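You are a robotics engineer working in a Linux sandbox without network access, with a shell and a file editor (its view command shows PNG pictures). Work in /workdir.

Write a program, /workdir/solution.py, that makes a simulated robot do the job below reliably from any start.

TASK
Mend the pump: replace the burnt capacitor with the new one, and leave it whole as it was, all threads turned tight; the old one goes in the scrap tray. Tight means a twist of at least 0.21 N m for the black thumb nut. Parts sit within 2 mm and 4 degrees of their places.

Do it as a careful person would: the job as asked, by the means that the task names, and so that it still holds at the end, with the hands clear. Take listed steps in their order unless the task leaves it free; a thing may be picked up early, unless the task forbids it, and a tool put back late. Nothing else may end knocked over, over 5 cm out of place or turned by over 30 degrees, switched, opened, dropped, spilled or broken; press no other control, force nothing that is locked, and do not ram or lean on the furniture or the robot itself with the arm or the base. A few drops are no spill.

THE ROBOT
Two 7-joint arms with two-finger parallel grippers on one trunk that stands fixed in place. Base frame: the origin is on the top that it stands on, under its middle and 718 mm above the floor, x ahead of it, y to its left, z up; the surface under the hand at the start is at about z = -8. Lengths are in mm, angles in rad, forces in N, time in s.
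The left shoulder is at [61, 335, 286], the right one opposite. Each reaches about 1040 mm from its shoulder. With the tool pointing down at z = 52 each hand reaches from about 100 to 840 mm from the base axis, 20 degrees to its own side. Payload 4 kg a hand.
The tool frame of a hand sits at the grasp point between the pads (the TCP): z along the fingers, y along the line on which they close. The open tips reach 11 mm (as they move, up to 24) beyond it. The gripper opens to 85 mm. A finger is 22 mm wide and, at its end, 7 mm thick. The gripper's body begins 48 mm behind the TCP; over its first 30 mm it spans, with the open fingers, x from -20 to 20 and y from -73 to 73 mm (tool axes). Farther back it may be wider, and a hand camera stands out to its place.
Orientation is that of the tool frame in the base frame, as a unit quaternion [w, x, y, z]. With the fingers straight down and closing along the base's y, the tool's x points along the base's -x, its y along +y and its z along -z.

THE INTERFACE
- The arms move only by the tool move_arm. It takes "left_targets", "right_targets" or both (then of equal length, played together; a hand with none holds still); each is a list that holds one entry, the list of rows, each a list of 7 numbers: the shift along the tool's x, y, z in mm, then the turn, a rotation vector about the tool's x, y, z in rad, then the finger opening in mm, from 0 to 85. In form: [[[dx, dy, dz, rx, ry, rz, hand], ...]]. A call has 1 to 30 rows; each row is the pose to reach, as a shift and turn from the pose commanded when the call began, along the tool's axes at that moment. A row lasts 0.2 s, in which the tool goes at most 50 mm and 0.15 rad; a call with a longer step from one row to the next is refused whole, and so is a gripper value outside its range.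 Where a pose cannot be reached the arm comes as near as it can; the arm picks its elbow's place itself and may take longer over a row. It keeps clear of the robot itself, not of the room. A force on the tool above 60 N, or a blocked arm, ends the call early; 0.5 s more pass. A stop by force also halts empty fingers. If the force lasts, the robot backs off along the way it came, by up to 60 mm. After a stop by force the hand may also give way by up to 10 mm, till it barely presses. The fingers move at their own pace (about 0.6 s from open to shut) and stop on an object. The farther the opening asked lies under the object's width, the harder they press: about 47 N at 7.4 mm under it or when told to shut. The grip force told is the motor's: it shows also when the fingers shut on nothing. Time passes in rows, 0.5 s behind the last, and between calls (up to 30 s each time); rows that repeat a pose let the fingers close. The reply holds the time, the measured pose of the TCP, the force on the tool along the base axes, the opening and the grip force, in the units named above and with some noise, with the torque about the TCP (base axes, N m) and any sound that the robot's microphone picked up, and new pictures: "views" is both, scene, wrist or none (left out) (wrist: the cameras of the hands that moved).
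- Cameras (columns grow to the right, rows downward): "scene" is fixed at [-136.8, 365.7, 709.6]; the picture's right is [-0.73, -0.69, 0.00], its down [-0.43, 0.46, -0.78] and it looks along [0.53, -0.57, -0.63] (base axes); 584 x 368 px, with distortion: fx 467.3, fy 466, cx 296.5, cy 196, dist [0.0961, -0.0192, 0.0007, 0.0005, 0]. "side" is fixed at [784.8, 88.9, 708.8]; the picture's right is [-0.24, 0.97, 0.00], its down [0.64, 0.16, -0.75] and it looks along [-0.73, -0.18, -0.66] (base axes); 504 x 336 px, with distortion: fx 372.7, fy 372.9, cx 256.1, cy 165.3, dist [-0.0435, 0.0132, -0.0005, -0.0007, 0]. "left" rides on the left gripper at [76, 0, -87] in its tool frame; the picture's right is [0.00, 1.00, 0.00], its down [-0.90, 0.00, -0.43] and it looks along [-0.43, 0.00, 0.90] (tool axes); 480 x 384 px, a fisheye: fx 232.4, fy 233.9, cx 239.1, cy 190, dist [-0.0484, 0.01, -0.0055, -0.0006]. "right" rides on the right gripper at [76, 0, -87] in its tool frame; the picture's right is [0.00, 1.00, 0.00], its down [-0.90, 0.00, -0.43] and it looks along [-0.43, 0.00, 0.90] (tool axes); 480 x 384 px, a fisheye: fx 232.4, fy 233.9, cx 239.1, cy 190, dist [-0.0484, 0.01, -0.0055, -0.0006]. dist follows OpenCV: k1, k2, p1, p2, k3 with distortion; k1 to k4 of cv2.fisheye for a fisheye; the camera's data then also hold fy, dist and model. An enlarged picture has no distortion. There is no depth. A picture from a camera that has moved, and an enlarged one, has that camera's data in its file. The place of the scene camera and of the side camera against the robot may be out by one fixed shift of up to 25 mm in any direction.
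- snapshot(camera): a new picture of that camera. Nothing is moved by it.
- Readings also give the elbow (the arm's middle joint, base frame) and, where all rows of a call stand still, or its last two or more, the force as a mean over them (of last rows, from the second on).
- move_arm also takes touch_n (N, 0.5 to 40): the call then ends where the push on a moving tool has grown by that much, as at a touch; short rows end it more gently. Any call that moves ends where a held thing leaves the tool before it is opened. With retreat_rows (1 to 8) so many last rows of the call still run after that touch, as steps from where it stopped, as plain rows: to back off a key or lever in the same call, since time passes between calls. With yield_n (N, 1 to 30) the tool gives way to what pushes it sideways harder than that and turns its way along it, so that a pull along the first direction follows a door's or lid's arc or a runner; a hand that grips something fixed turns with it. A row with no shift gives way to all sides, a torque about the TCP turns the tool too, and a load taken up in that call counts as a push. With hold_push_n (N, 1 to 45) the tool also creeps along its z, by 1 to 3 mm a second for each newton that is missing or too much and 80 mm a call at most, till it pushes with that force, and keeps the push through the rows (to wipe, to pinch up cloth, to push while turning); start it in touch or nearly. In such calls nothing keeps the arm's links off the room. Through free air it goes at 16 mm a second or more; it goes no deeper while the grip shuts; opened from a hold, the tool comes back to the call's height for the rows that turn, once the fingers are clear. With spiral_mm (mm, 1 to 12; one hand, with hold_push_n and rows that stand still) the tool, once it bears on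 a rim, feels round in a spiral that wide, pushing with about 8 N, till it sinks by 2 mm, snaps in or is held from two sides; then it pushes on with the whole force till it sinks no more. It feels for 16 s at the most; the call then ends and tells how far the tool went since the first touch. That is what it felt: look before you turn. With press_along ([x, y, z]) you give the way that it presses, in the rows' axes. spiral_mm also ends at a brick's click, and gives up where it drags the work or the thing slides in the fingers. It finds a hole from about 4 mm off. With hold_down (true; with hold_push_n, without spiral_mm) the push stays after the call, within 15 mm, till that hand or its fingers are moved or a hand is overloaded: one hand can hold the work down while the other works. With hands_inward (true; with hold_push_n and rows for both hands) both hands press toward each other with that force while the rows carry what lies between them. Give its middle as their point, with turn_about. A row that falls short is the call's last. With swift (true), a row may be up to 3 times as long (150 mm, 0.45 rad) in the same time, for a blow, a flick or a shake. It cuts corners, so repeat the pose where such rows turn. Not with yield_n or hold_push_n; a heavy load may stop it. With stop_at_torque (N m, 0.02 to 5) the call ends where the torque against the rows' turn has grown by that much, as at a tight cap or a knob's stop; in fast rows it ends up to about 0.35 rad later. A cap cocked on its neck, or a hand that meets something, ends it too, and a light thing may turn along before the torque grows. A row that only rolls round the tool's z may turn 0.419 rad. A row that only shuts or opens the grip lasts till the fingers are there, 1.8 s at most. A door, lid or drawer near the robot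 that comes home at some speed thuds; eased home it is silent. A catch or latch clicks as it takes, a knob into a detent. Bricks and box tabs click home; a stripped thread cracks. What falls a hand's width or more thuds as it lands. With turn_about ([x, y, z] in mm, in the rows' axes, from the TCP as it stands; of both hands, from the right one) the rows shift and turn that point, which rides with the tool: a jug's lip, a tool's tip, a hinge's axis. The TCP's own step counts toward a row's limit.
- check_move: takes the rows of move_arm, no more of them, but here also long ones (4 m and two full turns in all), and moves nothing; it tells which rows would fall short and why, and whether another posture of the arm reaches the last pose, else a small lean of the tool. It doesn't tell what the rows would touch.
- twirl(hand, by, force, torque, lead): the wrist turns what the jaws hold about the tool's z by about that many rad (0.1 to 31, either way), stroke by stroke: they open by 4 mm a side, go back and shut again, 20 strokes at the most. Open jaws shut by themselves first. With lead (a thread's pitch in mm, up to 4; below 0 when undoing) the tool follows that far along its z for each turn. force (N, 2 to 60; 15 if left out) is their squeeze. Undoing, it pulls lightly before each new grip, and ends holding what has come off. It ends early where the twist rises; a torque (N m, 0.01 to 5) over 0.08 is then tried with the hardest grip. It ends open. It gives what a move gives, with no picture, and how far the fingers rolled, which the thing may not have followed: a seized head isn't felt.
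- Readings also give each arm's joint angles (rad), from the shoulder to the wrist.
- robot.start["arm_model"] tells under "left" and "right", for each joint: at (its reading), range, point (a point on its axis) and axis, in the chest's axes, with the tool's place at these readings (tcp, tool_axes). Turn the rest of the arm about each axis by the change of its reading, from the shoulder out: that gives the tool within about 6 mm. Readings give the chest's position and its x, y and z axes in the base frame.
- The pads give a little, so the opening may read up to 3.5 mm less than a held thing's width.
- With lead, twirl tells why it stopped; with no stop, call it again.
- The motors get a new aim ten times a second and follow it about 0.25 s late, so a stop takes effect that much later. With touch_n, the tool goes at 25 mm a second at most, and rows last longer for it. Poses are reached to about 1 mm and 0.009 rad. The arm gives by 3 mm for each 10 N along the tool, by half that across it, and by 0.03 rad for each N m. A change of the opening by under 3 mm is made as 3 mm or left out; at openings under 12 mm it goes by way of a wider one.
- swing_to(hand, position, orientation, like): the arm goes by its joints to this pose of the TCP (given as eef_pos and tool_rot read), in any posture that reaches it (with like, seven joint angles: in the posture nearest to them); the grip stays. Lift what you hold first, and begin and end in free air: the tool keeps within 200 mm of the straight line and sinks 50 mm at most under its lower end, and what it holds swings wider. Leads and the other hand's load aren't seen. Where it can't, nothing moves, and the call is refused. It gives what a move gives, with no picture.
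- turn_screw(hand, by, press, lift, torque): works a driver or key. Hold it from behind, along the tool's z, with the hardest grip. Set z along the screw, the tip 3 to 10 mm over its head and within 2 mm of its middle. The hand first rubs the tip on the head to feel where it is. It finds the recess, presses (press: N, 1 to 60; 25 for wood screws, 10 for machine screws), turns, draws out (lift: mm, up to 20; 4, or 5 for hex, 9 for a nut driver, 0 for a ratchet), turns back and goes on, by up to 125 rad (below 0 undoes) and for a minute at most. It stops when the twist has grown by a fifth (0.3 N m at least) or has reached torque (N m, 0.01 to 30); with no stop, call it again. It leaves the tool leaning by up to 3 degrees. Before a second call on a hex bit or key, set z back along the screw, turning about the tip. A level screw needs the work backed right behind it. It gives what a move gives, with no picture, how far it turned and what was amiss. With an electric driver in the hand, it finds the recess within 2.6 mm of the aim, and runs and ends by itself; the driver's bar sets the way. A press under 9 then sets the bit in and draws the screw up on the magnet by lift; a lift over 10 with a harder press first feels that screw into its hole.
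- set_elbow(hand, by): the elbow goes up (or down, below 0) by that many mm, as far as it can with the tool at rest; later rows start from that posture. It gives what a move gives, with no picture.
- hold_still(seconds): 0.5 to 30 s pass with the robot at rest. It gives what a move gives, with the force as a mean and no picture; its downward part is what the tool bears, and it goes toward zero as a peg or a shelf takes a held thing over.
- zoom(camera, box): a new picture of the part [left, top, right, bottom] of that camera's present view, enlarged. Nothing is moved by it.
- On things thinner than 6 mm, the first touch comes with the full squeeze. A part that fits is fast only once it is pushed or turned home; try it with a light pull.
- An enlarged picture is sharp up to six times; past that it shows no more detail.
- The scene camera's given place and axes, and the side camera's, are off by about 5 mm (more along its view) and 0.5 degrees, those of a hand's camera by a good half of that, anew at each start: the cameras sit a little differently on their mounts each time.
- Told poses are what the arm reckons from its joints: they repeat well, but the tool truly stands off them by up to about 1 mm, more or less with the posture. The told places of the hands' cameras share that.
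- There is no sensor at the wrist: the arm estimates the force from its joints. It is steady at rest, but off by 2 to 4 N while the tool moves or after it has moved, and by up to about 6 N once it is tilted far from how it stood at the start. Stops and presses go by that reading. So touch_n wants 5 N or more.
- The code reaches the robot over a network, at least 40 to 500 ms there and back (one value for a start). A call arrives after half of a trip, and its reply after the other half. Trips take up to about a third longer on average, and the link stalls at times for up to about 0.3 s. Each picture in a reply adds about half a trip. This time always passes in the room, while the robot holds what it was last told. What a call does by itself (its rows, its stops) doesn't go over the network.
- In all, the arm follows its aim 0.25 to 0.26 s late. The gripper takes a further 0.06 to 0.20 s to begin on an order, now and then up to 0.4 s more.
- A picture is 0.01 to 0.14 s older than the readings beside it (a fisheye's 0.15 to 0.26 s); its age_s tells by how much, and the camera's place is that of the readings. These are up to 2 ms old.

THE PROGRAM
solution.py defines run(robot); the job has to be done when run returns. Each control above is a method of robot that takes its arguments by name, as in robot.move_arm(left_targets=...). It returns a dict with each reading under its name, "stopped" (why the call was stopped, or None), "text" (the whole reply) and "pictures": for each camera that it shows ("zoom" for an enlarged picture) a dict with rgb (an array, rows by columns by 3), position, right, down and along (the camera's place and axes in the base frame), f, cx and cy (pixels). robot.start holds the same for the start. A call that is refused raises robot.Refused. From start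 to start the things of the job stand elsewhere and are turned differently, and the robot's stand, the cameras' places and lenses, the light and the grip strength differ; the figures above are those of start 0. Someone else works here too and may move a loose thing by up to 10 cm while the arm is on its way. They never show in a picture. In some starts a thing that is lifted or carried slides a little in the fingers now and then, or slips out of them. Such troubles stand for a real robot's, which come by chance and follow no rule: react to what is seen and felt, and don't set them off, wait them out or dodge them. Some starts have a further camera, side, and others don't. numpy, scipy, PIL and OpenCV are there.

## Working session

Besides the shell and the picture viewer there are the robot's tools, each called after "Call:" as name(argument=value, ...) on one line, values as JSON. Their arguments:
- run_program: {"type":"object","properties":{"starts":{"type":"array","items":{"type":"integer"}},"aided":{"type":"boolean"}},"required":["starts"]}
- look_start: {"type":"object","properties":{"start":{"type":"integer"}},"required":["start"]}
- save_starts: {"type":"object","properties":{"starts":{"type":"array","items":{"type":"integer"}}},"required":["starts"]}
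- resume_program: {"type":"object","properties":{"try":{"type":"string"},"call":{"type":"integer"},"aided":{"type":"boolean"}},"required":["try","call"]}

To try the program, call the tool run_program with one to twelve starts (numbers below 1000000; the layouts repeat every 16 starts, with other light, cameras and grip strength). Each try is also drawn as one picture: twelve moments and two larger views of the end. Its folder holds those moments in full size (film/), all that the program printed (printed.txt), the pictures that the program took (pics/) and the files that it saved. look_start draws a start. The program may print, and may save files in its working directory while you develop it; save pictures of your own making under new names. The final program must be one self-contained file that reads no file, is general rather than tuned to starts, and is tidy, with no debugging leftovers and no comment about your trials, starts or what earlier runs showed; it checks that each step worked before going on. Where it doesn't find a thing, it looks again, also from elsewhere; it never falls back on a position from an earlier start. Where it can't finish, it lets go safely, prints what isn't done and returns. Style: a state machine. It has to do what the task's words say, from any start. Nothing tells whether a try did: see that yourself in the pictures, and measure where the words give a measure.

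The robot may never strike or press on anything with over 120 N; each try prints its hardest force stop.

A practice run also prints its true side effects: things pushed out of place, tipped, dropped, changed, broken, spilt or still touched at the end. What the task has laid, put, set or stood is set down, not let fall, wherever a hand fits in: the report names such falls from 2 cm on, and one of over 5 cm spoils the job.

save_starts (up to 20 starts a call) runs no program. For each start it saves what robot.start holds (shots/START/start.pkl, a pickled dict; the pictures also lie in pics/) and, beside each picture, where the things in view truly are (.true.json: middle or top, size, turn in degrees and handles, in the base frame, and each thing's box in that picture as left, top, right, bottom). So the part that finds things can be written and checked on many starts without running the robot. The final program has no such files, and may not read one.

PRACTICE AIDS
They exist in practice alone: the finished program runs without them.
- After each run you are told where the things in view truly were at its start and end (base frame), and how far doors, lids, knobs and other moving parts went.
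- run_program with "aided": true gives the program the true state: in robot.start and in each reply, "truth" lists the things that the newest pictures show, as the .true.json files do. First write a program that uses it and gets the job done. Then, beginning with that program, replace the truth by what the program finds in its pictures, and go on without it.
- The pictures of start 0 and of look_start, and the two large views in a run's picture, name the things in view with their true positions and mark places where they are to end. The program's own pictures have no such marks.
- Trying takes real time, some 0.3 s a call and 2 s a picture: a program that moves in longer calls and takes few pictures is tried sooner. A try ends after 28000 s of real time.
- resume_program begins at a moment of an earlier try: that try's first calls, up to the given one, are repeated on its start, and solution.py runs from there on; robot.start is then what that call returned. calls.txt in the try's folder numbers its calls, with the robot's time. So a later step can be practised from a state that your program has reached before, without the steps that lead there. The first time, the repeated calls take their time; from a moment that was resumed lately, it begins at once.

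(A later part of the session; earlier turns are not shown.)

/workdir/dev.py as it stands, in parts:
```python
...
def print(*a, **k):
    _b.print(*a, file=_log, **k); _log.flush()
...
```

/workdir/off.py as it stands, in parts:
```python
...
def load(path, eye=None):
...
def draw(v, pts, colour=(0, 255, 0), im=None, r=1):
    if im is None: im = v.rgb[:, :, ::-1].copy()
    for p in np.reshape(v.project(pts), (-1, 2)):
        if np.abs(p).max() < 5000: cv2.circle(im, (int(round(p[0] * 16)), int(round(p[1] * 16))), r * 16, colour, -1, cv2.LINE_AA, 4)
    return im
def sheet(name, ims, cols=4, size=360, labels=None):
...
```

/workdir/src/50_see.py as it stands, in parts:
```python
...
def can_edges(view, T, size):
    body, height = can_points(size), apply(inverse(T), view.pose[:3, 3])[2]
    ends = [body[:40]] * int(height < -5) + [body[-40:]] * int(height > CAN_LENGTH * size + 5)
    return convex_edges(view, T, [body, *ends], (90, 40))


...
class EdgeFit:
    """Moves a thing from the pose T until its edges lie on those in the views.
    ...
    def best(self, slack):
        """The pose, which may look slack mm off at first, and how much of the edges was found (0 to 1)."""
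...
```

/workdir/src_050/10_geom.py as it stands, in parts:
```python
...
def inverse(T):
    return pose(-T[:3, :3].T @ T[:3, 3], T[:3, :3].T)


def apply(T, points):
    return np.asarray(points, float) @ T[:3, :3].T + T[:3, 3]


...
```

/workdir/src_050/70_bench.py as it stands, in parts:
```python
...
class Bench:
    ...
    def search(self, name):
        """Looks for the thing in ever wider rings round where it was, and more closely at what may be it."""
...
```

```bash
cd /workdir && cat > t/ho.py <<'E'
import sys,re; sys.path.insert(0,'/workdir')
from off import *
ims=[];labs=[]
for r in ['047_start157/v202','046_start141/v198','046_start147/v194','047_start158/v211','047_start180/v210','051_start163/v19[89]_hand']:
    p=glob.glob(f'runs/{r}*.png')
    if not p: continue
    v=load(p[0]); can=v.other_tool@v.other_grasp
    T,found=EdgeFit('new',[v],can,v.size,[2, 2, 2, 0.02, 0.02, 1e-4]).best(6)
    pts,_=can_edges(v,T,v.size)
    ims.append(draw(v,apply(T,pts),(0,0,255))); labs.append(f'{r} {found:.2f} {(inverse(can)@T)[:3,3].round(1)}')
sheet('a',ims,3,450,labs)
E
OMP_NUM_THREADS=1 python3 t/ho.py
```

```text
(no output)
```

View /workdir/view/a.png

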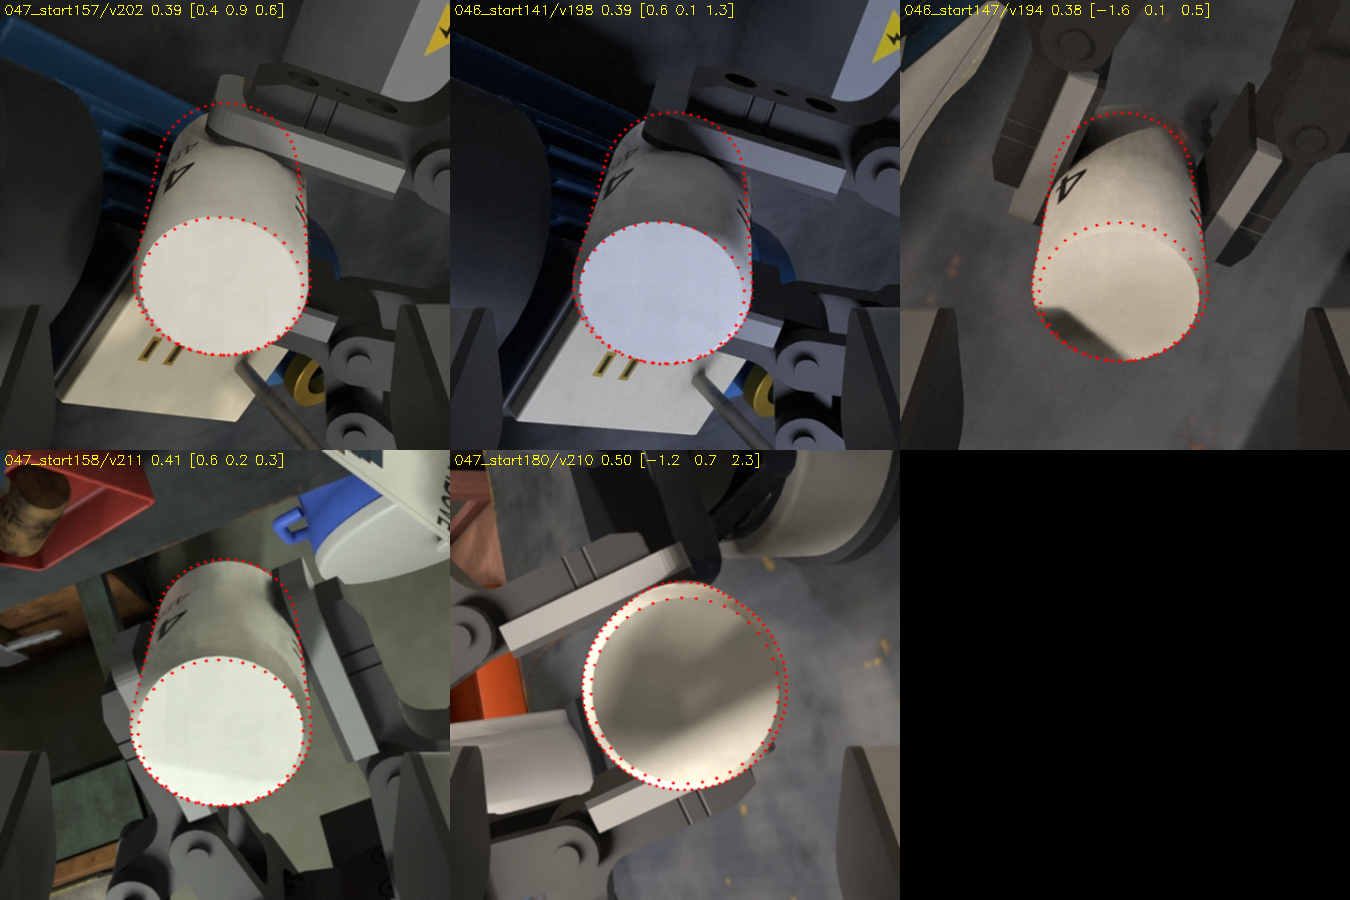

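```bash
cd /workdir && cat src/*.py > final.py && python3 - <<'E'
import ast,re,collections
s=open('final.py').read(); t=ast.parse(s)
words=collections.Counter(re.findall(r'[A-Za-z_]\w*',s))
names=[]
for n in ast.walk(t):
    if isinstance(n,(ast.FunctionDef,ast.ClassDef)): names.append(n.name)
    if isinstance(n,ast.Name) and isinstance(n.ctx,ast.Store): names.append(n.id)
    if isinstance(n,ast.Attribute) and isinstance(n.ctx,ast.Store): names.append(n.attr)
    if isinstance(n,ast.alias): names.append(n.asname or n.name)
loads=collections.Counter()
for n in ast.walk(t):
    if isinstance(n,ast.Name) and isinstance(n.ctx,ast.Load): loads[n.id]+=1
    if isinstance(n,ast.Attribute) and isinstance(n.ctx,ast.Load): loads[n.attr]+=1
    if isinstance(n,ast.Constant) and isinstance(n.value,str): loads[n.value]+=1
print('unused',sorted({n for n in names if not loads[n]}))
for f in ast.walk(t):
    if isinstance(f,ast.FunctionDef):
        used={n.id for n in ast.walk(f) if isinstance(n,ast.Name) and isinstance(n.ctx,ast.Load)}
        st={n.id for n in ast.walk(f) if isinstance(n,ast.Name) and isinstance(n.ctx,ast.Store)}|{a.arg for a in f.args.args}
        u=st-used-{'_','self'}
        if u: print('local',f.name,u)
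L=s.split('\n'); print(len(L),'long',sum(len(l)>120 for l in L),max(map(len,L)))
print([l for l in L if re.search(r'truth|pickle|open\(|imwrite|debug|trial|start \d',l)])
E
cat src/40_eye.py; awk 'length>120 {print FILENAME":"FNR": "$0}' src/*.py
```

```text
unused ['moved', 'run']
local first_guess {'moved', 'points'}
2284 long 24 132
[]

# ---------------------------------------------------------------- cameras

class View:
    """A picture of a hand camera. Its pose is the told one, put right by the eye's calibration."""

    def __init__(self, picture, eye):
        self.rgb, self.eye, self.tool = picture["rgb"], eye, eye.arm.pose
        self.told = frame(picture["position"], picture["along"], picture["right"])
        self.focal = np.array([picture["f"], picture.get("fy", picture["f"])])
        self.centre = np.array([picture["cx"], picture["cy"]])
        self.bend = picture["dist"] if picture.get("model") == "fisheye" else None

    @property
    def pose(self):
        return nudged(self.told, self.eye.correction)

    def within(self, T):
        """The same view, with its place given in the frame T."""
        view = copy.copy(self)
        view.told = inverse(T) @ self.told
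        return view

    def nearest_first(self, *poses):
        return sorted(poses, key=lambda T: gap(T, self.pose)[0])

    def project(self, points, camera=None):
        p = apply(inverse(self.pose if camera is None else camera), points)
        if self.bend is None:
            return self.centre + self.focal * p[..., :2] / np.maximum(p[..., 2:], 1e-3)
        off = np.hypot(p[..., :1], p[..., 1:2]) + 1e-9
        angle = np.minimum(np.arctan2(off, p[..., 2:]), 1.4)
        return self.centre + self.focal * p[..., :2] / off * angle * np.polyval([*self.bend[::-1], 1], angle ** 2)

    def rays(self, pixels):
        p = (np.asarray(pixels, float) - self.centre) / self.focal
        if self.bend is not None:
            bent = angle = np.linalg.norm(p, axis=-1, keepdims=True) + 1e-9
            for _ in range(6):
                angle = bent / np.polyval([*self.bend[::-1], 1], angle ** 2)
            p = p / bent * np.tan(angle)
        return unit(np.concatenate([p, np.ones_like(p[..., :1])], -1)) @ self.pose[:3, :3].T

    def at_height(self, pixels, z):
        rays, origin = self.rays(pixels), self.pose[:3, 3]
        return origin + rays * (z - origin[2]) / rays[..., 2:]


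class Eye:
    def __init__(self, arm, picture):
        self.arm, self.correction = arm, np.zeros(6)
        self.first = View(picture, self)
        self.mount = inverse(arm.pose) @ self.first.told

    def look(self):
        return View(self.arm.rig.call("snapshot", camera=self.arm.name)["pictures"][self.arm.name], self)

    def zoom(self, point, radius):
        """An enlarged picture of the ball of that radius round the point."""
        camera = nudged(self.arm.pose @ self.mount, self.correction)
        middle = self.first.project(point, camera)
        half = np.clip(self.first.focal[0] * radius / np.linalg.norm(point - camera[:3, 3]), 25, 130)
        size = np.array(self.first.rgb.shape[1::-1])
        middle = np.clip(middle, half, size - half)
        box = [int(round(v)) for v in (*(middle - half), *(middle + half))]
        return View(self.arm.rig.call("zoom", camera=self.arm.name, box=box)["pictures"]["zoom"], self)

src/20_arm.py:99:         links = [(5, 3, t, 47) for t in np.linspace(0, 1, 6)] + [(3, 1, t, 50 if t else 80) for t in np.linspace(0, 1, 8)]
src/30_motion.py:34:                       + [np.linalg.norm((points - arm.chain.shoulder)[:, :2], axis=1) - 70 for arm in self.arms], axis=0)
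src/30_motion.py:293:         near = [shift(z=max(25, height + self.rig.table - T[2, 3])) @ T for height in (150, 220, 300, 380) for T in ends]
src/30_motion.py:298:         hubs = self.chain.solve([downward((x, y * self.side, 420), 0) for x in (190, 330, 450) for y in (-150, 100, 400)])[0]
src/30_motion.py:301:         return np.vstack([here, goal, stops[np.all((stops > self.chain.range[:, 0]) & (stops < self.chain.range[:, 1]), 1)]])
src/50_see.py:136:     """Both ends of the near teeth; from the side also their ridges, else the whole face that is turned to the camera."""
src/50_see.py:143:     corners = size * np.stack([ring(NUT_TEETH[0], height, 24)[::2], ring(NUT_TEETH[1], height, 24)[1::2]], 1).reshape(-1, 3)
src/50_see.py:223:             found, x = max((found, x), *(self.settle(x + width * (2 * start - 1), slack) for start in starts.random(count)))
src/50_see.py:265:         return in_view * (1 if np.any(sample(yellowness(view), view.project(spots)) > 0.44) else -1), -gap(cover, likely)[1]
src/50_see.py:275:     return np.nanmedian(sample(np.ptp(colours, axis=0) / (colours.max(0) + 20), view.project(apply(T, inside * size)))) < 0.25
src/50_see.py:312:             scores[i] += edge_scores(slopes, view.project(apply(rolled, points)) + shifts[:, None], normals, False).max()
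src/55_find.py:42:     weights = np.concatenate([[(np.linalg.norm(own[:, :2] - vote[:2], axis=1) < 0.8 * radius).sum() ** -0.5 for vote in own]
src/70_bench.py:163:             poses = [upright(foot, yaw + more) @ cover_with(face, self.size) for more in (0, math.pi / 2) for face in (X, Y, Z)]
src/70_bench.py:165:             cover, found = max((self.fit("cover", [view], each, spread, 10, centre) for each in poses), key=lambda fit: fit[1])
src/75_grasps.py:24:     If it does not stand upright, the hand is to lean so far that it can set the nut down a quarter turn farther over."""
src/75_grasps.py:53:     poses, costs = from_above(box, size, top, COVER_GRIP, cover_span(T), (math.pi, 0), (*LEANS, 0.78, -0.78), (0, 12, -12))
src/75_grasps.py:72:         places, side = ((12, 24, 36), axis) if way == "across" else ([(CAN_LENGTH - BLADE_LENGTH) / 2], np.cross(axis, Z))
src/80_job.py:157:         ratings = [(hand.rate(poses, 45, ("tray", "table", *ON_THE_PUMP)) - costs).max() for hand, poses, costs in tasks]
src/80_job.py:185:             poses = [pose(sign(), turn(slant * away) @ axes) @ spin(roll * order * Z) @ spin(lean) @ shift(z=-height - more)
src/80_job.py:309:         return shift(z=6) @ arm.ranked(poses, 0, costs, ("nut", "cover") * ("cover" in self.fitted), 45, True) @ shift(z=-45)
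src/80_job.py:312:         """Grasps of the old capacitor and their costs, which are high if the other hand then has no way to the board."""
src/80_job.py:316:             with arm.supposed_at(poses[i], 30), arm.other.supposed_at(self.rests(arm.other)[0], 0), contextlib.suppress(Barred):
src/80_job.py:484:         looker.travel(looker.ranked([can @ spin(roll * Z) @ stance for roll in (0, 0.4, -0.4)], 70, np.arange(3), back=0), 70)
src/80_job.py:581:             return self.for_turning(np.array([self.places["pump"] @ spin(roll * Z) @ inverse(arm.grasp) for roll in ROLLS]), 1, 2.4)
```

```bash
cd /workdir && ls && wc -l src/*.py && awk 'length>120 {print FILENAME":"FNR": "$0}' src/*.py
```

```text
dev.py
e1.py
e2.py
e3.py
e4.py
e5.py
e6.py
e7.py
ed.py
fake.py
fake2.py
final.py
go.py
go_tq.py
kin.py
lg.sh
lib0.py
ll.sh
lv.sh
mk.py
model.py
mont.py
off.py
pf.sh
pics
pr.sh
runs
shots
solution.py
src
src_013
src_023
src_031
src_036
src_046
src_050
start0
t
t.py
truth.py
view
x1.py
x2.py
x3.py
x4.py
x5.py
x6.py
   147 src/10_geom.py
   104 src/20_arm.py
   371 src/30_motion.py
    67 src/40_eye.py
    90 src/45_parts.py
   314 src/50_see.py
    91 src/55_find.py
   363 src/70_bench.py
   113 src/75_grasps.py
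   623 src/80_job.py
  2283 total
src/20_arm.py:99:         links = [(5, 3, t, 47) for t in np.linspace(0, 1, 6)] + [(3, 1, t, 50 if t else 80) for t in np.linspace(0, 1, 8)]
src/30_motion.py:34:                       + [np.linalg.norm((points - arm.chain.shoulder)[:, :2], axis=1) - 70 for arm in self.arms], axis=0)
src/30_motion.py:293:         near = [shift(z=max(25, height + self.rig.table - T[2, 3])) @ T for height in (150, 220, 300, 380) for T in ends]
src/30_motion.py:298:         hubs = self.chain.solve([downward((x, y * self.side, 420), 0) for x in (190, 330, 450) for y in (-150, 100, 400)])[0]
src/30_motion.py:301:         return np.vstack([here, goal, stops[np.all((stops > self.chain.range[:, 0]) & (stops < self.chain.range[:, 1]), 1)]])
src/50_see.py:136:     """Both ends of the near teeth; from the side also their ridges, else the whole face that is turned to the camera."""
src/50_see.py:143:     corners = size * np.stack([ring(NUT_TEETH[0], height, 24)[::2], ring(NUT_TEETH[1], height, 24)[1::2]], 1).reshape(-1, 3)
src/50_see.py:223:             found, x = max((found, x), *(self.settle(x + width * (2 * start - 1), slack) for start in starts.random(count)))
src/50_see.py:265:         return in_view * (1 if np.any(sample(yellowness(view), view.project(spots)) > 0.44) else -1), -gap(cover, likely)[1]
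src/50_see.py:275:     return np.nanmedian(sample(np.ptp(colours, axis=0) / (colours.max(0) + 20), view.project(apply(T, inside * size)))) < 0.25
src/50_see.py:312:             scores[i] += edge_scores(slopes, view.project(apply(rolled, points)) + shifts[:, None], normals, False).max()
src/55_find.py:42:     weights = np.concatenate([[(np.linalg.norm(own[:, :2] - vote[:2], axis=1) < 0.8 * radius).sum() ** -0.5 for vote in own]
src/70_bench.py:163:             poses = [upright(foot, yaw + more) @ cover_with(face, self.size) for more in (0, math.pi / 2) for face in (X, Y, Z)]
src/70_bench.py:165:             cover, found = max((self.fit("cover", [view], each, spread, 10, centre) for each in poses), key=lambda fit: fit[1])
src/75_grasps.py:24:     If it does not stand upright, the hand is to lean so far that it can set the nut down a quarter turn farther over."""
src/75_grasps.py:53:     poses, costs = from_above(box, size, top, COVER_GRIP, cover_span(T), (math.pi, 0), (*LEANS, 0.78, -0.78), (0, 12, -12))
src/75_grasps.py:72:         places, side = ((12, 24, 36), axis) if way == "across" else ([(CAN_LENGTH - BLADE_LENGTH) / 2], np.cross(axis, Z))
src/80_job.py:157:         ratings = [(hand.rate(poses, 45, ("tray", "table", *ON_THE_PUMP)) - costs).max() for hand, poses, costs in tasks]
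src/80_job.py:185:             poses = [pose(sign(), turn(slant * away) @ axes) @ spin(roll * order * Z) @ spin(lean) @ shift(z=-height - more)
src/80_job.py:309:         return shift(z=6) @ arm.ranked(poses, 0, costs, ("nut", "cover") * ("cover" in self.fitted), 45, True) @ shift(z=-45)
src/80_job.py:312:         """Grasps of the old capacitor and their costs, which are high if the other hand then has no way to the board."""
src/80_job.py:316:             with arm.supposed_at(poses[i], 30), arm.other.supposed_at(self.rests(arm.other)[0], 0), contextlib.suppress(Barred):
src/80_job.py:484:         looker.travel(looker.ranked([can @ spin(roll * Z) @ stance for roll in (0, 0.4, -0.4)], 70, np.arange(3), back=0), 70)
src/80_job.py:581:             return self.for_turning(np.array([self.places["pump"] @ spin(roll * Z) @ inverse(arm.grasp) for roll in ROLLS]), 1, 2.4)
```

```bash
cd /workdir && cat src/10_geom.py src/20_arm.py
```

```text
import collections
import contextlib
import copy
import copy
import functools
import itertools
import math

import cv2
import numpy as np
from scipy import ndimage
from scipy.optimize import least_squares
from scipy.sparse.csgraph import dijkstra
from scipy.spatial.transform import Rotation
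from scipy.stats import qmc

HANDS = ("left", "right")
X, Y, Z = np.eye(3)


class Trouble(Exception):
    """A step did not work out; the state machine decides what comes next."""


class Barred(Trouble):
    """An arm cannot get where it is needed."""


class Missing(Trouble):
    def __init__(self, name):
        super().__init__(f"the {name} is not where it was")
        self.name = name


# ---------------------------------------------------------------- geometry

def unit(v):
    v = np.asarray(v, float)
    return v / (np.linalg.norm(v, axis=-1, keepdims=True) + 1e-12)


def turn(vector):
    return Rotation.from_rotvec(vector).as_matrix()


def turn_vector(matrix):
    return Rotation.from_matrix(matrix).as_rotvec()


def quaternion(T):
    return np.roll(Rotation.from_matrix(T[:3, :3]).as_quat(), 1).tolist()


def wrap(angle, period=2 * math.pi):
    return (angle + period / 2) % period - period / 2


def heading(angle):
    return np.array([math.cos(angle), math.sin(angle), 0.0])


def bearing(v):
    return math.atan2(v[1], v[0])


def pose(position=(0, 0, 0), axes=np.eye(3)):
    T = np.eye(4)
    T[:3, :3], T[:3, 3] = axes, position
    return T


def shift(x=0.0, y=0.0, z=0.0):
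    return pose((x, y, z))


def spin(vector):
    return pose(axes=turn(vector))


def frame(position, z, x):
    """The pose with this z axis whose x axis is as near to x as can be."""
    z = unit(z)
    y = unit(np.cross(z, x))
    return pose(position, np.column_stack([np.cross(y, z), y, z]))


def upright(position, yaw):
    return frame(position, Z, heading(yaw))


def downward(position, yaw):
    """A tool pose with the fingers down and the camera on the side that yaw names."""
    return frame(position, -Z, heading(yaw))


def inverse(T):
    return pose(-T[:3, :3].T @ T[:3, 3], T[:3, :3].T)


def apply(T, points):
    return np.asarray(points, float) @ T[:3, :3].T + T[:3, 3]


def nudged(T, step):
    """T moved by a shift and a rotation vector along its own axes."""
    return T @ pose(step[:3], turn(step[3:6]))


def gap(A, B):
    """The distance and the angle between two poses."""
    return np.linalg.norm(A[:3, 3] - B[:3, 3]), np.linalg.norm(turn_vector(A[:3, :3].T @ B[:3, :3]))


def line(A, B, step=40.0, angle=0.13):
    """The poses after A on the straight way to B."""
    D = inverse(A) @ B
    whole = np.r_[D[:3, 3], turn_vector(D[:3, :3])]
    n = max(1, math.ceil(np.linalg.norm(whole[:3]) / step), math.ceil(np.linalg.norm(whole[3:]) / angle))
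    return [nudged(A, whole * i / n) for i in range(1, n + 1)]


def ring(radius, z=0.0, n=40):
    return np.array([radius * heading(a) + z * Z for a in np.arange(n) * 2 * math.pi / n])


def oblong(middle, length, width):
    return middle + np.array([(-1, -1, 0), (1, -1, 0), (1, 1, 0), (-1, 1, 0)]) * (length / 2, width / 2, 0)


class Solid:
    """A box (three half sizes) or a cylinder along z (radius, half length)."""

    def __init__(self, T, *half):
        self.to_own, self.half = inverse(T), np.array(half, float)

    def distance(self, points):
        p = np.abs(apply(self.to_own, points))
        if len(self.half) == 2:
            p = np.stack([np.hypot(p[..., 0], p[..., 1]), p[..., 2]], -1)
        p = p - self.half
        return np.linalg.norm(np.maximum(p, 0), axis=-1) + np.minimum(p.max(-1), 0)


def rod(a, b, radius):
    a, b = np.array(a, float), np.array(b, float)
    return Solid(frame((a + b) / 2, b - a, [0.6, 0.7, 0.1]), radius, np.linalg.norm(b - a) / 2)


# ---------------------------------------------------------------- the robot's own shape

MAST = [rod((0, 0, -20), (0, 0, -4), 54), rod((0, 0, -20), (0, 0, 85), 48), Solid(shift(-15, 0, 92), 88, 34, 16),
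        rod((0, 0, 90), (-270, 0, 1100), 22)]


def finger_reach(opening):
    """How far the finger tips stand out beyond the TCP."""
    return 24.0 - 13.0 * (opening / 85.0) ** 2.4


def hand_balls(openings):
    """The hand, at one opening or at several at once, as balls (x, y, z, radius) in the tool frame."""
    balls = []
    for side in (-1, 1):
        for opening in np.unique(np.round(openings)):
            y, tip = opening / 2, finger_reach(opening)
            balls += [(x, side * (y + 3.5), tip - z, 4.5) for x in (-7, 0, 7) for z in (4.5, 12, 20)]
            balls += [(x, side * (y + 7), tip - 31, 8) for x in (-5, 5)]
            balls += [(x, side * (y + 15), tip - 46, 13) for x in (-5, 5)]
            balls += [(0, side * (31 + 0.55 * y), -58, 19)]
        balls += [(0, side * 44, -78, 20), (0, side * 20, -68, 21), (62, side * 26, -158, 24)]
    balls += [(0, 0, z, 44) for z in (-112, -150)] + [(0, 0, z, 47) for z in (-195, -240, -300)]
    balls += [(84, 0, -102, 25), (60, 0, -158, 27), (-56, 0, -100, 24)]
    return np.array(balls, float)


class Chain:
    """Forward and inverse kinematics of one arm, for many postures at a time."""

    def __init__(self, model, chest):
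        self.at, self.range = np.array(model["at"]), np.array(model["range"])
        self.point, self.axis = apply(chest, model["point"]), unit(model["axis"]) @ chest[:3, :3].T
        tool = np.array(model["tool_axes"])
        self.tool = chest @ frame(model["tcp"], tool[2], tool[0])
        self.sense = np.sign(self.axis[6] @ self.tool[:3, 2])
        self.cross = np.cross(np.eye(3), self.axis[:, None, :])
        self.shoulder = np.r_[self.point[0, :2], self.point[1, 2]]

    def forward(self, q):
        """The tool poses, and each joint's point and axis."""
        d = (np.atleast_2d(q) - self.at)[..., None, None]
        steps = np.eye(3) + np.sin(d) * self.cross + (1 - np.cos(d)) * (self.cross @ self.cross)
        T = np.tile(np.eye(4), (len(d), 1, 1))
        points, axes = np.zeros((2, len(d), 7, 3))
        for i in range(7):
            points[:, i] = T[:, :3, :3] @ self.point[i] + T[:, :3, 3]
            axes[:, i] = T[:, :3, :3] @ self.axis[i]
            T[:, :3, :3] = T[:, :3, :3] @ steps[:, i]
            T[:, :3, 3] = points[:, i] - T[:, :3, :3] @ self.point[i]
        return T @ self.tool, points, axes

    def solve(self, targets, seed=None):
        """Elbow-up postures for the tool poses, and the room (rad) left to the nearest joint's end."""
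        targets = np.array(targets).reshape(-1, 4, 4)
        q = self.first_guess(targets) if seed is None else np.zeros((len(targets), 7)) + seed
        free = [0, 1, 3, 4, 5, 6]
        for _ in range(14):
            T, points, axes = self.forward(q)
            miss = np.c_[(targets[:, :3, 3] - T[:, :3, 3]) / 300,
                         turn_vector(targets[:, :3, :3] @ T[:, :3, :3].transpose(0, 2, 1))]
            J = np.concatenate([np.cross(axes, T[:, None, :3, 3] - points) / 300, axes], -1)[:, free]
            dq = np.linalg.solve(J @ J.transpose(0, 2, 1) + 1e-4 * np.eye(6), J @ miss[..., None])[..., 0]
            q[:, free] += dq / np.maximum(1, np.abs(dq).max(1, keepdims=True) / 0.6)
            if np.abs(miss).max() < 1e-4:
                break
        if seed is None:
            q = wrap(q)
        room = np.minimum(q - self.range[:, 0], self.range[:, 1] - q)
        room[:, 3] = np.minimum(room[:, 3] * 2, q[:, 3] - 0.25)
        room[:, 5] = np.minimum(room[:, 5], q[:, 5] - 0.1)
        return q, np.where(np.abs(miss).max(1) < 2e-3, room.min(1), -1.0)

    def first_guess(self, targets):
        links = np.linalg.norm([self.point[3] - self.point[1], self.point[5] - self.point[3]], axis=1)
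        wrist = targets[:, :3, 3] - np.linalg.norm(self.tool[:3, 3] - self.point[5]) * targets[:, :3, 2] - self.shoulder
        reach = np.linalg.norm(wrist, axis=1)
        q = np.zeros((len(targets), 7))
        q[:, 0] = np.arctan2(wrist[:, 1], wrist[:, 0]) * self.axis[0, 2]
        q[:, 3] = np.arccos(np.clip((reach ** 2 - links @ links) / (2 * links.prod()), -0.95, 0.99))
        q[:, 1] = np.arccos(wrist[:, 2] / reach) - np.arctan2(links[1] * np.sin(q[:, 3]),
                                                              links[0] + links[1] * np.cos(q[:, 3]))
        for joint, moved, wanted in ((4, 5, None), (5, 6, targets[:, :3, 2]), (6, None, targets[:, :3, 0])):
            T, points, axes = self.forward(q)
            about = axes[:, joint]
            if joint == 4:
                now, wanted = axes[:, 5], np.cross(T[:, :3, 2], targets[:, :3, 2])
            else:
                now = T[:, :3, 2 if joint == 5 else 0]
            q[:, joint] = np.arctan2((np.cross(now, wanted) * about).sum(1), (now * wanted).sum(1))
        return q

    def balls(self, q, opening, load=()):
        """The hand, what it holds and the arm as balls in the base frame, and how many belong to the hand."""
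        T, p, _ = self.forward(q)
        own = np.vstack([hand_balls(opening), np.reshape(load, (-1, 4))])
        hand = own[:, :3] @ T[:, :3, :3].transpose(0, 2, 1) + T[:, None, :3, 3]
        links = [(5, 3, t, 47) for t in np.linspace(0, 1, 6)] + [(3, 1, t, 50 if t else 80) for t in np.linspace(0, 1, 8)]
        arm = np.stack([p[:, a] + (p[:, b] - p[:, a]) * t for a, b, t, _ in links], 1)
        column = np.tile(self.shoulder - np.outer(np.arange(1, 6) * 55.0, Z), (len(T), 1, 1))
        return (np.concatenate([hand, arm, column], 1),
                np.r_[own[:, 3], [link[3] for link in links], [52] * 5], len(own))
```

```bash
cd /workdir && cat src/30_motion.py src/40_eye.py
```

```text
# ---------------------------------------------------------------- moving

class Rig:
    """The robot with its latest readings, its two arms and what is known to stand in their way."""

    def __init__(self, robot):
        self.robot, self.readings = robot, dict(robot.start)
        self.table = 0.0
        self.solids, self.heard = {}, []
        self.whim, self.dice = 0.0, np.random.default_rng(0)      # after a failure, choices vary and margins shrink
        chest = pose(robot.start["chest position"], np.array(robot.start["chest axes"]).T)
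        self.arms = [Arm(self, name, Chain(robot.start["arm_model"][name], chest)) for name in HANDS]
        self.arms[0].other, self.arms[1].other = self.arms[1], self.arms[0]
        self.footprints = [point[:2] for foot in (0 * X, *(arm.chain.shoulder for arm in self.arms))
                           for point in foot + ring(50, n=8)]

    def call(self, control, **arguments):
        try:
            reply = getattr(self.robot, control)(**arguments)
        except self.robot.Refused as refusal:
            raise Trouble(f"{control} was refused: {refusal}") from None
        self.readings.update(reply)
        self.heard += [text for text in reply["text"].splitlines() if text.startswith("heard")]
        return reply

    def has_heard(self, sound):
        return any(sound in text for text in self.heard)

    def trunk_distance(self, points):
        """From each point to the robot's mast or the nearer of the columns that bear its shoulders."""
        return np.min([solid.distance(points) for solid in MAST]
                      + [np.linalg.norm((points - arm.chain.shoulder)[:, :2], axis=1) - 70 for arm in self.arms], axis=0)

    def distance(self, points, ignore=()):
        """From each point to the nearest thing on the table."""
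        return np.min([np.full(np.shape(points)[:-1], 1e3)]
                      + [solid.distance(points) for name, solids in self.solids.items() if name not in ignore
                         for solid in solids], axis=0)

    def inland(self, points):
        """How far the points lie within the ring of things that are known to stand on the table."""
        hull = cv2.convexHull(np.float32(self.footprints))
        return np.array([cv2.pointPolygonTest(hull, (float(p[0]), float(p[1])), True) for p in points])

    def brink(self, points):
        """The cost of handling things at these points, from where they might roll off the table."""
        return np.interp(self.inland(points), (-400, 50, 130), (140, 5, 0))


class Arm:
    def __init__(self, rig, name, chain):
        self.rig, self.name, self.chain, self.other = rig, name, chain, None
        self.side = 1 if name == "left" else -1
        self.opening = min(85.0, self.width)
        self.holds, self.grasp, self.held_width, self.load = None, None, 0.0, ()
        self.aim, self.berth = self.pose, np.array([380, 560 * self.side, 420])
        self.resting = chain.solve(downward(self.berth, 0))[0][0]
        self.eye = Eye(self, rig.readings["pictures"][name])

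    def reading(self, what):
        return np.array(self.rig.readings[f"{self.name}_{what}"], float)

    @property
    def pose(self):
        return pose(self.reading("eef_pos"), Rotation.from_quat(np.roll(self.reading("tool_rot"), -1)).as_matrix())

    @property
    def joints(self):
        return self.reading("joint angles")

    @property
    def width(self):
        return float(self.reading("grip_width"))

    @property
    def squeezes(self):
        return self.reading("finger_force") > 5 and self.width > 8

    @property
    def posture(self):
        """The elbow-up posture for the present pose."""
        q, room = self.chain.solve(self.pose)
        q[0, 6] = self.joints[6] + wrap(q[0, 6] - self.joints[6])
        return q[0] if room[0] > -1 else self.joints

    def slack(self, q):
        """How far the joints may stray from each of these postures: the nearer the arm is to the mast, the less."""
        centres, radii, n = self.chain.balls(q, 0)
        return np.clip((MAST[-1].distance(centres[:, n:]) - radii[n:]).min(1) / 250, 0.15, 0.6)

    @property
    def wound(self):
        """Left to itself, the elbow swings out and down as the hand moves and rolls."""
        return np.abs(self.joints - self.posture).max() > self.slack(self.joints)[0]

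    @contextlib.contextmanager
    def supposed_at(self, T, opening):
        """For planning ahead: meanwhile the arm counts as standing there."""
        readings = self.rig.readings
        self.rig.readings = {**readings, f"{self.name}_joint angles": self.chain.solve(T)[0][0],
                             f"{self.name}_eef_pos": T[:3, 3], f"{self.name}_tool_rot": quaternion(T),
                             f"{self.name}_grip_width": opening}
        try:
            yield
        finally:
            self.rig.readings = readings

    def emptied(self):
        """For planning ahead: the arm without its load."""
        arm = copy.copy(self)
        arm.load = ()
        return arm

    def balls(self, resting=False):
        centres, radii, _ = self.chain.balls(self.resting if resting else self.joints, self.width, self.load)
        return centres[0], radii

    def gaps(self, q, opening, ignore=(), other=True):
        """For each posture, the least distance to the table and its things, and that to the rest of the robot.

        The robot's own parts count a little nearer than they are. With other=False the other arm is taken
        to be at rest."""
        centres, radii, n = self.chain.balls(q, opening, self.load)
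        hand, links, link_radii = centres[:, :n], centres[:, :n + 14], radii[:n + 14]
        sway, margins = np.r_[np.zeros(n), np.linspace(0, 60, 6)], np.r_[np.full(n, 5), np.full(14, 12)]
        above = hand[..., 2] - radii[:n] - self.rig.table
        things = [self.rig.distance(centres[:, :n + 6], ignore) - radii[:n + 6] - sway,
                  np.where((above > -1) & (radii[:n] < 16), 1e3, above) if "table" in ignore else above]
        robot = [ball_gaps(links, link_radii, *self.other.balls(not other)) - 10,
                 ball_gaps(hand, radii[:n], centres[:, n + 9:], radii[n + 9:]) - 12]
        robot += [solid.distance(links) - link_radii - margins for solid in MAST]
        return np.hstack(things).min(1), np.hstack(robot).min(1)

    def clearance(self, *arguments):
        return np.minimum(*self.gaps(*arguments))

    def rate(self, poses, opening, ignore=(), back=60.0, other=False):
        """How good each tool pose is, by the joints' room and the clearance there and that far back; -inf if unfit."""
        poses = np.reshape(poses, (-1, 4, 4))
        q, room = self.chain.solve(poses)
        rating, fit = np.full(len(poses), -np.inf), np.flatnonzero(room > 0.03)
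        if len(fit):
            q_back, room_back = self.chain.solve(poses[fit] @ shift(z=-back), q[fit])
            room = np.minimum(room[fit], room_back)
            free = np.minimum(*(self.clearance(p, opening, ignore, other) for p in (q[fit], q_back)))
            free += min(4.0, 0.4 * self.rig.whim)
            rating[fit] = np.where((room > 0.03) & (free > 0), 0, -np.inf) + 10 * np.log(np.clip(room / 0.5, 0.01, 1))
            rating[fit] += 8 * np.log(np.clip((free + 2) / 27, 0.01, 1)) - 0.5 * np.abs(q[fit, 6] - self.joints[6])
            rating[fit] -= 6 * np.clip(np.abs(q[fit, 0]) - 1.2, 0, None)
        return rating

    def ranked(self, poses, opening, costs=0.0, ignore=(), back=60.0, other=False):
        """The fit ones of the tool poses, the best first."""
        rating = self.rate(poses, opening, ignore, back, other) - costs
        rating += self.rig.whim * self.rig.dice.random(len(rating))
        if not np.any(rating > -np.inf):
            raise Barred(f"the {self.name} hand finds no room there")
        return np.reshape(poses, (-1, 4, 4))[[i for i in np.argsort(-rating) if rating[i] > -np.inf]]

    def act(self, control, **arguments):
        """One of the robot's own manoeuvres."""
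        reply = self.rig.call(control, hand=self.name, **arguments)
        self.aim = self.pose
        if control == "twirl":
            self.opening = min(85.0, self.width)
        return reply

    def play(self, poses, opening=None, **options):
        """Runs through the poses, and tells why the robot stopped, if it did."""
        if opening is not None:
            self.opening = float(np.clip(opening, 0, 85))
        for first in range(0, len(poses), 30):
            part = poses[first:first + 30]
            moves = [inverse(self.aim) @ T for T in part]
            rows = [[*map(float, D[:3, 3]), *map(float, turn_vector(D[:3, :3])), self.opening] for D in moves]
            reply = self.rig.call("move_arm", **{f"{self.name}_targets": [rows]}, **options)
            stop = reply["stopped"] or ("out of reach" if "out of reach" in reply["text"] else None)
            adrift = gap(self.pose, part[-1])[0] > 3 + np.linalg.norm(self.reading("wrist_force"))
            self.aim = self.pose if stop or adrift or "hold_push_n" in options else part[-1]
            if self.holds and self.width < self.held_width - 3:
                raise Trouble(f"the {self.holds} slipped out of the {self.name} hand")
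            if stop:
                return stop
        return None

    def go(self, T, opening=None, step=40.0, within=None):
        """Straight to the pose; with within (mm), corrected until it reads that near."""
        stop = self.play(line(self.aim, T, step), opening)
        for _ in range(2 if within else 0):
            distance, angle = gap(self.pose, T)
            if stop or distance + 30 * angle < within + 0.1:
                break
            stop = self.play([self.aim @ inverse(self.pose) @ T] * 2)
        if stop:
            raise Trouble(f"the {self.name} arm stopped short: {stop}")

    def advance(self, distance, step=40.0):
        self.go(self.aim @ shift(z=distance), step=step)

    def rise(self, distance, step=40.0):
        self.go(shift(z=distance) @ self.aim, step=step)

    def grip(self, opening):
        self.play([self.aim], opening)

    def feel(self, T, step=1.2, force=7.0):
        """Slowly toward the pose; tells whether the tool met something on the way."""
        stop = self.play(line(self.aim, T @ inverse(self.pose) @ self.aim, step), touch_n=force)
        if stop and "as was asked" not in stop:
            raise Trouble(f"the {self.name} arm stopped short: {stop}")
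        return bool(stop)

    def meets(self, T, force=10.0):
        """Feels its way to the pose more briskly. The force reading jumps at times, so a touch has to come twice."""
        return self.feel(T, 5, force) and self.feel(T, 5, force)

    def tug(self):
        """Tells by a light pull whether the load sits fast."""
        before, height = self.aim, self.pose[2, 3]
        self.go(shift(z=4.5) @ before, step=1.0)
        fast = self.pose[2, 3] < height + 1
        self.go(before, step=2)
        return fast

    def peck(self, T, start, end):
        """Feels down from one height over the tool pose to the other, and tells where the tool then stands."""
        self.go(shift(z=start) @ T, step=15, within=0.4)
        self.feel(shift(z=end) @ T, 1.0, 12)
        return self.pose[:3, 3]

    def seat(self, T, rim, sunk, doubt):
        """Pecks round the tool pose T, at which the load is home, until the load sinks to that height over it.

        Where it misses, it stands at the height of the rim; doubt is how far off T may be to the side.
        Where it sinks part of the way, the search begins anew."""
        grid = np.mgrid[-4:4.1:0.25, -4:4.1:0.25].transpose(1, 2, 0)
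        chance, height = np.exp(-(grid ** 2).sum(-1) / (2 * doubt ** 2)), rim
        for _ in range(10):
            spot, before = shift(*grid.reshape(-1, 2)[ndimage.gaussian_filter(chance, 2.4).argmax()]) @ T, height
            *miss, height = self.peck(spot, before + 3, sunk - 10) - T[:3, 3]
            if height < sunk:
                return
            if height < before - 4:
                chance = np.exp(-((grid - miss) ** 2).sum(-1) / (2 * doubt ** 2))
            chance *= 1 - 0.8 * np.exp(-(np.linalg.norm(grid - miss, axis=-1) / 0.9) ** 4)
            self.rise(height + 5 - self.aim[2, 3] + T[2, 3])
            if height > rim + 5:
                break
        raise Trouble(f"the {self.holds} does not go in")

    def press(self, height, force, sound):
        """Pushes straight down with up to that force, until the sound comes or the tool is at that height.

        The arm gives to the side as well, so the aim is put right as the force grows."""
        start = self.pose
        for _ in range(16):
            missing, sunk = force - self.reading("wrist_force")[2], start[2, 3] - self.pose[2, 3]
            if missing < 2 or self.pose[2, 3] < height or self.rig.has_heard(sound):
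                break
            deeper = shift(z=-sunk - min(5.0, 0.45 * missing)) @ start
            if self.play(line(self.aim, deeper @ inverse(self.pose) @ self.aim, 1.5)):
                break
        self.go(self.pose, step=5)

    def wring(self, twist):
        """Rolls the hand on in small steps, by 0.5 to 0.9 rad, until it meets that twist; gives the twist at the end.

        Single readings are far off, so what counts is their mean over the last 0.5 rad."""
        twists = []
        while len(twists) < 25 or (len(twists) < 45 and np.mean(twists[-25:]) < twist):
            self.go(self.aim @ spin(0.02 * Z))
            twists.append(-self.reading("moment") @ self.aim[:3, 2])
        return np.mean(twists[-25:])

    def lift_elbow(self, ignore=()):
        wanted, T = self.posture, self.aim
        if not self.wound or abs(wanted[6]) > 3.0:
            return
        things, robot = self.gaps(np.linspace(self.joints, wanted, 12), self.width, ignore)
        if things.min() > min(15, things[0] - 3) and robot.min() > min(0, robot[0] - 10):
            with contextlib.suppress(Trouble):
                self.act("swing_to", position=T[:3, 3].tolist(), orientation=quaternion(T), like=wanted.tolist())
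                self.aim = T

    def waypoints(self, here, goal):
        """The two postures, those above and behind them, and some high over the middle of the table; for a load
        also some along the straight way, at the height of either end."""
        seeds = np.linspace(here, goal, 7)
        between = self.chain.forward(seeds)[0]
        ends = between[[0, -1]]
        near = [shift(z=max(25, height + self.rig.table - T[2, 3])) @ T for height in (150, 220, 300, 380) for T in ends]
        wanted = list(zip([*near, *ends @ shift(z=-90)], itertools.cycle((here, goal))))
        for place, T, seed in list(zip(np.linspace(*ends[:, :2, 3], 7), between, seeds))[1:-1] if self.holds else ():
            wanted += [(pose((*place, height), T[:3, :3]), seed) for height in ends[:, 2, 3]]
        q, room = self.chain.solve(*zip(*wanted))
        hubs = self.chain.solve([downward((x, y * self.side, 420), 0) for x in (190, 330, 450) for y in (-150, 100, 400)])[0]
        hubs[:, 6] = (here[6] + goal[6]) / 2
        stops = np.vstack([q[room > -0.5], hubs])
        return np.vstack([here, goal, stops[np.all((stops > self.chain.range[:, 0]) & (stops < self.chain.range[:, 1]), 1)]])

    def route(self, goal, opening, ignore=()):
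        """Postures from here to the goal posture that keep clear of everything, or None.

        A load is carried low and away from the table's edges."""
        stops = self.waypoints(self.posture, goal)
        ends, end_gaps = self.chain.forward(stops[:2])[0], self.clearance(stops[:2], opening, ignore)

        @functools.cache
        def leg(a, b):
            path = np.linspace(stops[a], stops[b], 2 + int(np.abs(stops[b] - stops[a]).max() / 0.02))[1:]
            places = self.chain.forward(path)[0][:, :3, 3]
            wanted = np.minimum(20, np.min([g - 3 + 0.12 * np.linalg.norm(places - T[:3, 3], axis=1)
                                            for g, T in zip(end_gaps, ends)], axis=0))
            return path if np.all(self.clearance(path, opening, ignore) >= wanted) else None

        lengths = np.linalg.norm(stops[:, None] - stops, axis=-1) + 0.05
        if self.holds:
            marks = self.chain.forward(np.linspace(stops[:, None], stops, 5).reshape(-1, 7))[0][:, :3, 3]
            perils = np.maximum(marks[:, 2] - self.rig.table - 40, 20) * (self.rig.brink(marks) + 15)
            lengths *= perils.reshape(5, len(stops), -1).mean(0)
        while True:
            following, order = dijkstra(lengths, indices=1, return_predecessors=True)[1], [0]
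            if following[0] < 0:
                return None
            while order[-1] != 1:
                order.append(following[order[-1]])
            blocked = next((pair for pair in zip(order, order[1:]) if leg(*pair) is None), None)
            if blocked is None:
                return np.vstack([leg(*pair) for pair in zip(order, order[1:])])
            lengths[blocked] = lengths[blocked[::-1]] = np.inf

    def way(self, goals, opening, ignore=()):
        """The first of the goal poses that has a free way, and the postures along it."""
        goals, barred = np.reshape(goals, (-1, 4, 4)), []
        for T, goal, room in zip(goals, *self.chain.solve(goals)):
            novel = len(barred) < 12 and all(np.abs(goal - q)[:6].max() > 0.1 * len(barred) for q in barred)
            if room > 0 and novel and self.gaps(goal, opening)[1] > -8:
                path = self.route(goal, opening, ignore)
                if path is not None:
                    return T, path
                barred.append(goal)
        raise Barred(f"the {self.name} arm has no free way")

    def travel(self, goals, opening=None, within=None, ignore=()):
        """Round the obstacles, with the elbow up, to the first of the goal poses that has a free way; gives it."""
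        T, path = self.way(goals, (self.width, opening or self.width), ignore)
        poses, along = [self.aim], list(self.chain.forward(path)[0][:-1]) + [T]
        for now, ahead in zip(along, along[1:]):
            distance, angle = gap(poses[-1], ahead)
            if distance > (22 if self.holds else 44) or angle > 0.135:
                poses.append(now)
        poses = np.array(poses[1:] + [T])
        stray = np.cumsum(0.042 / self.slack(self.chain.solve(poses)[0]))
        self.lift_elbow(ignore)
        for leg in np.split(poses, np.searchsorted(stray, np.linspace(0, stray[-1], 2 + int(stray[-1]))[1:-1])):
            stop = self.play(leg, opening)
            if stop:
                raise Trouble(f"the {self.name} arm stopped on its way: {stop}")
            self.lift_elbow(ignore)
        if within:
            self.go(T, within=within)
        return T


def ball_gaps(centres, radii, others, other_radii):
    """For each ball of each posture, the gap to the nearest of the other balls."""
    square = ((centres ** 2).sum(-1)[..., None] + (others ** 2).sum(-1)[..., None, :]
              - 2 * centres @ np.swapaxes(others, -1, -2))
    return (np.sqrt(np.maximum(square, 0)) - other_radii).min(-1) - radii

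# ---------------------------------------------------------------- cameras

class View:
    """A picture of a hand camera. Its pose is the told one, put right by the eye's calibration."""

    def __init__(self, picture, eye):
        self.rgb, self.eye, self.tool = picture["rgb"], eye, eye.arm.pose
        self.told = frame(picture["position"], picture["along"], picture["right"])
        self.focal = np.array([picture["f"], picture.get("fy", picture["f"])])
        self.centre = np.array([picture["cx"], picture["cy"]])
        self.bend = picture["dist"] if picture.get("model") == "fisheye" else None

    @property
    def pose(self):
        return nudged(self.told, self.eye.correction)

    def within(self, T):
        """The same view, with its place given in the frame T."""
        view = copy.copy(self)
        view.told = inverse(T) @ self.told
        return view

    def nearest_first(self, *poses):
        return sorted(poses, key=lambda T: gap(T, self.pose)[0])

    def project(self, points, camera=None):
        p = apply(inverse(self.pose if camera is None else camera), points)
        if self.bend is None:
            return self.centre + self.focal * p[..., :2] / np.maximum(p[..., 2:], 1e-3)
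        off = np.hypot(p[..., :1], p[..., 1:2]) + 1e-9
        angle = np.minimum(np.arctan2(off, p[..., 2:]), 1.4)
        return self.centre + self.focal * p[..., :2] / off * angle * np.polyval([*self.bend[::-1], 1], angle ** 2)

    def rays(self, pixels):
        p = (np.asarray(pixels, float) - self.centre) / self.focal
        if self.bend is not None:
            bent = angle = np.linalg.norm(p, axis=-1, keepdims=True) + 1e-9
            for _ in range(6):
                angle = bent / np.polyval([*self.bend[::-1], 1], angle ** 2)
            p = p / bent * np.tan(angle)
        return unit(np.concatenate([p, np.ones_like(p[..., :1])], -1)) @ self.pose[:3, :3].T

    def at_height(self, pixels, z):
        rays, origin = self.rays(pixels), self.pose[:3, 3]
        return origin + rays * (z - origin[2]) / rays[..., 2:]


class Eye:
    def __init__(self, arm, picture):
        self.arm, self.correction = arm, np.zeros(6)
        self.first = View(picture, self)
        self.mount = inverse(arm.pose) @ self.first.told

    def look(self):
        return View(self.arm.rig.call("snapshot", camera=self.arm.name)["pictures"][self.arm.name], self)

    def zoom(self, point, radius):
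        """An enlarged picture of the ball of that radius round the point."""
        camera = nudged(self.arm.pose @ self.mount, self.correction)
        middle = self.first.project(point, camera)
        half = np.clip(self.first.focal[0] * radius / np.linalg.norm(point - camera[:3, 3]), 25, 130)
        size = np.array(self.first.rgb.shape[1::-1])
        middle = np.clip(middle, half, size - half)
        box = [int(round(v)) for v in (*(middle - half), *(middle + half))]
        return View(self.arm.rig.call("zoom", camera=self.arm.name, box=box)["pictures"]["zoom"], self)
```

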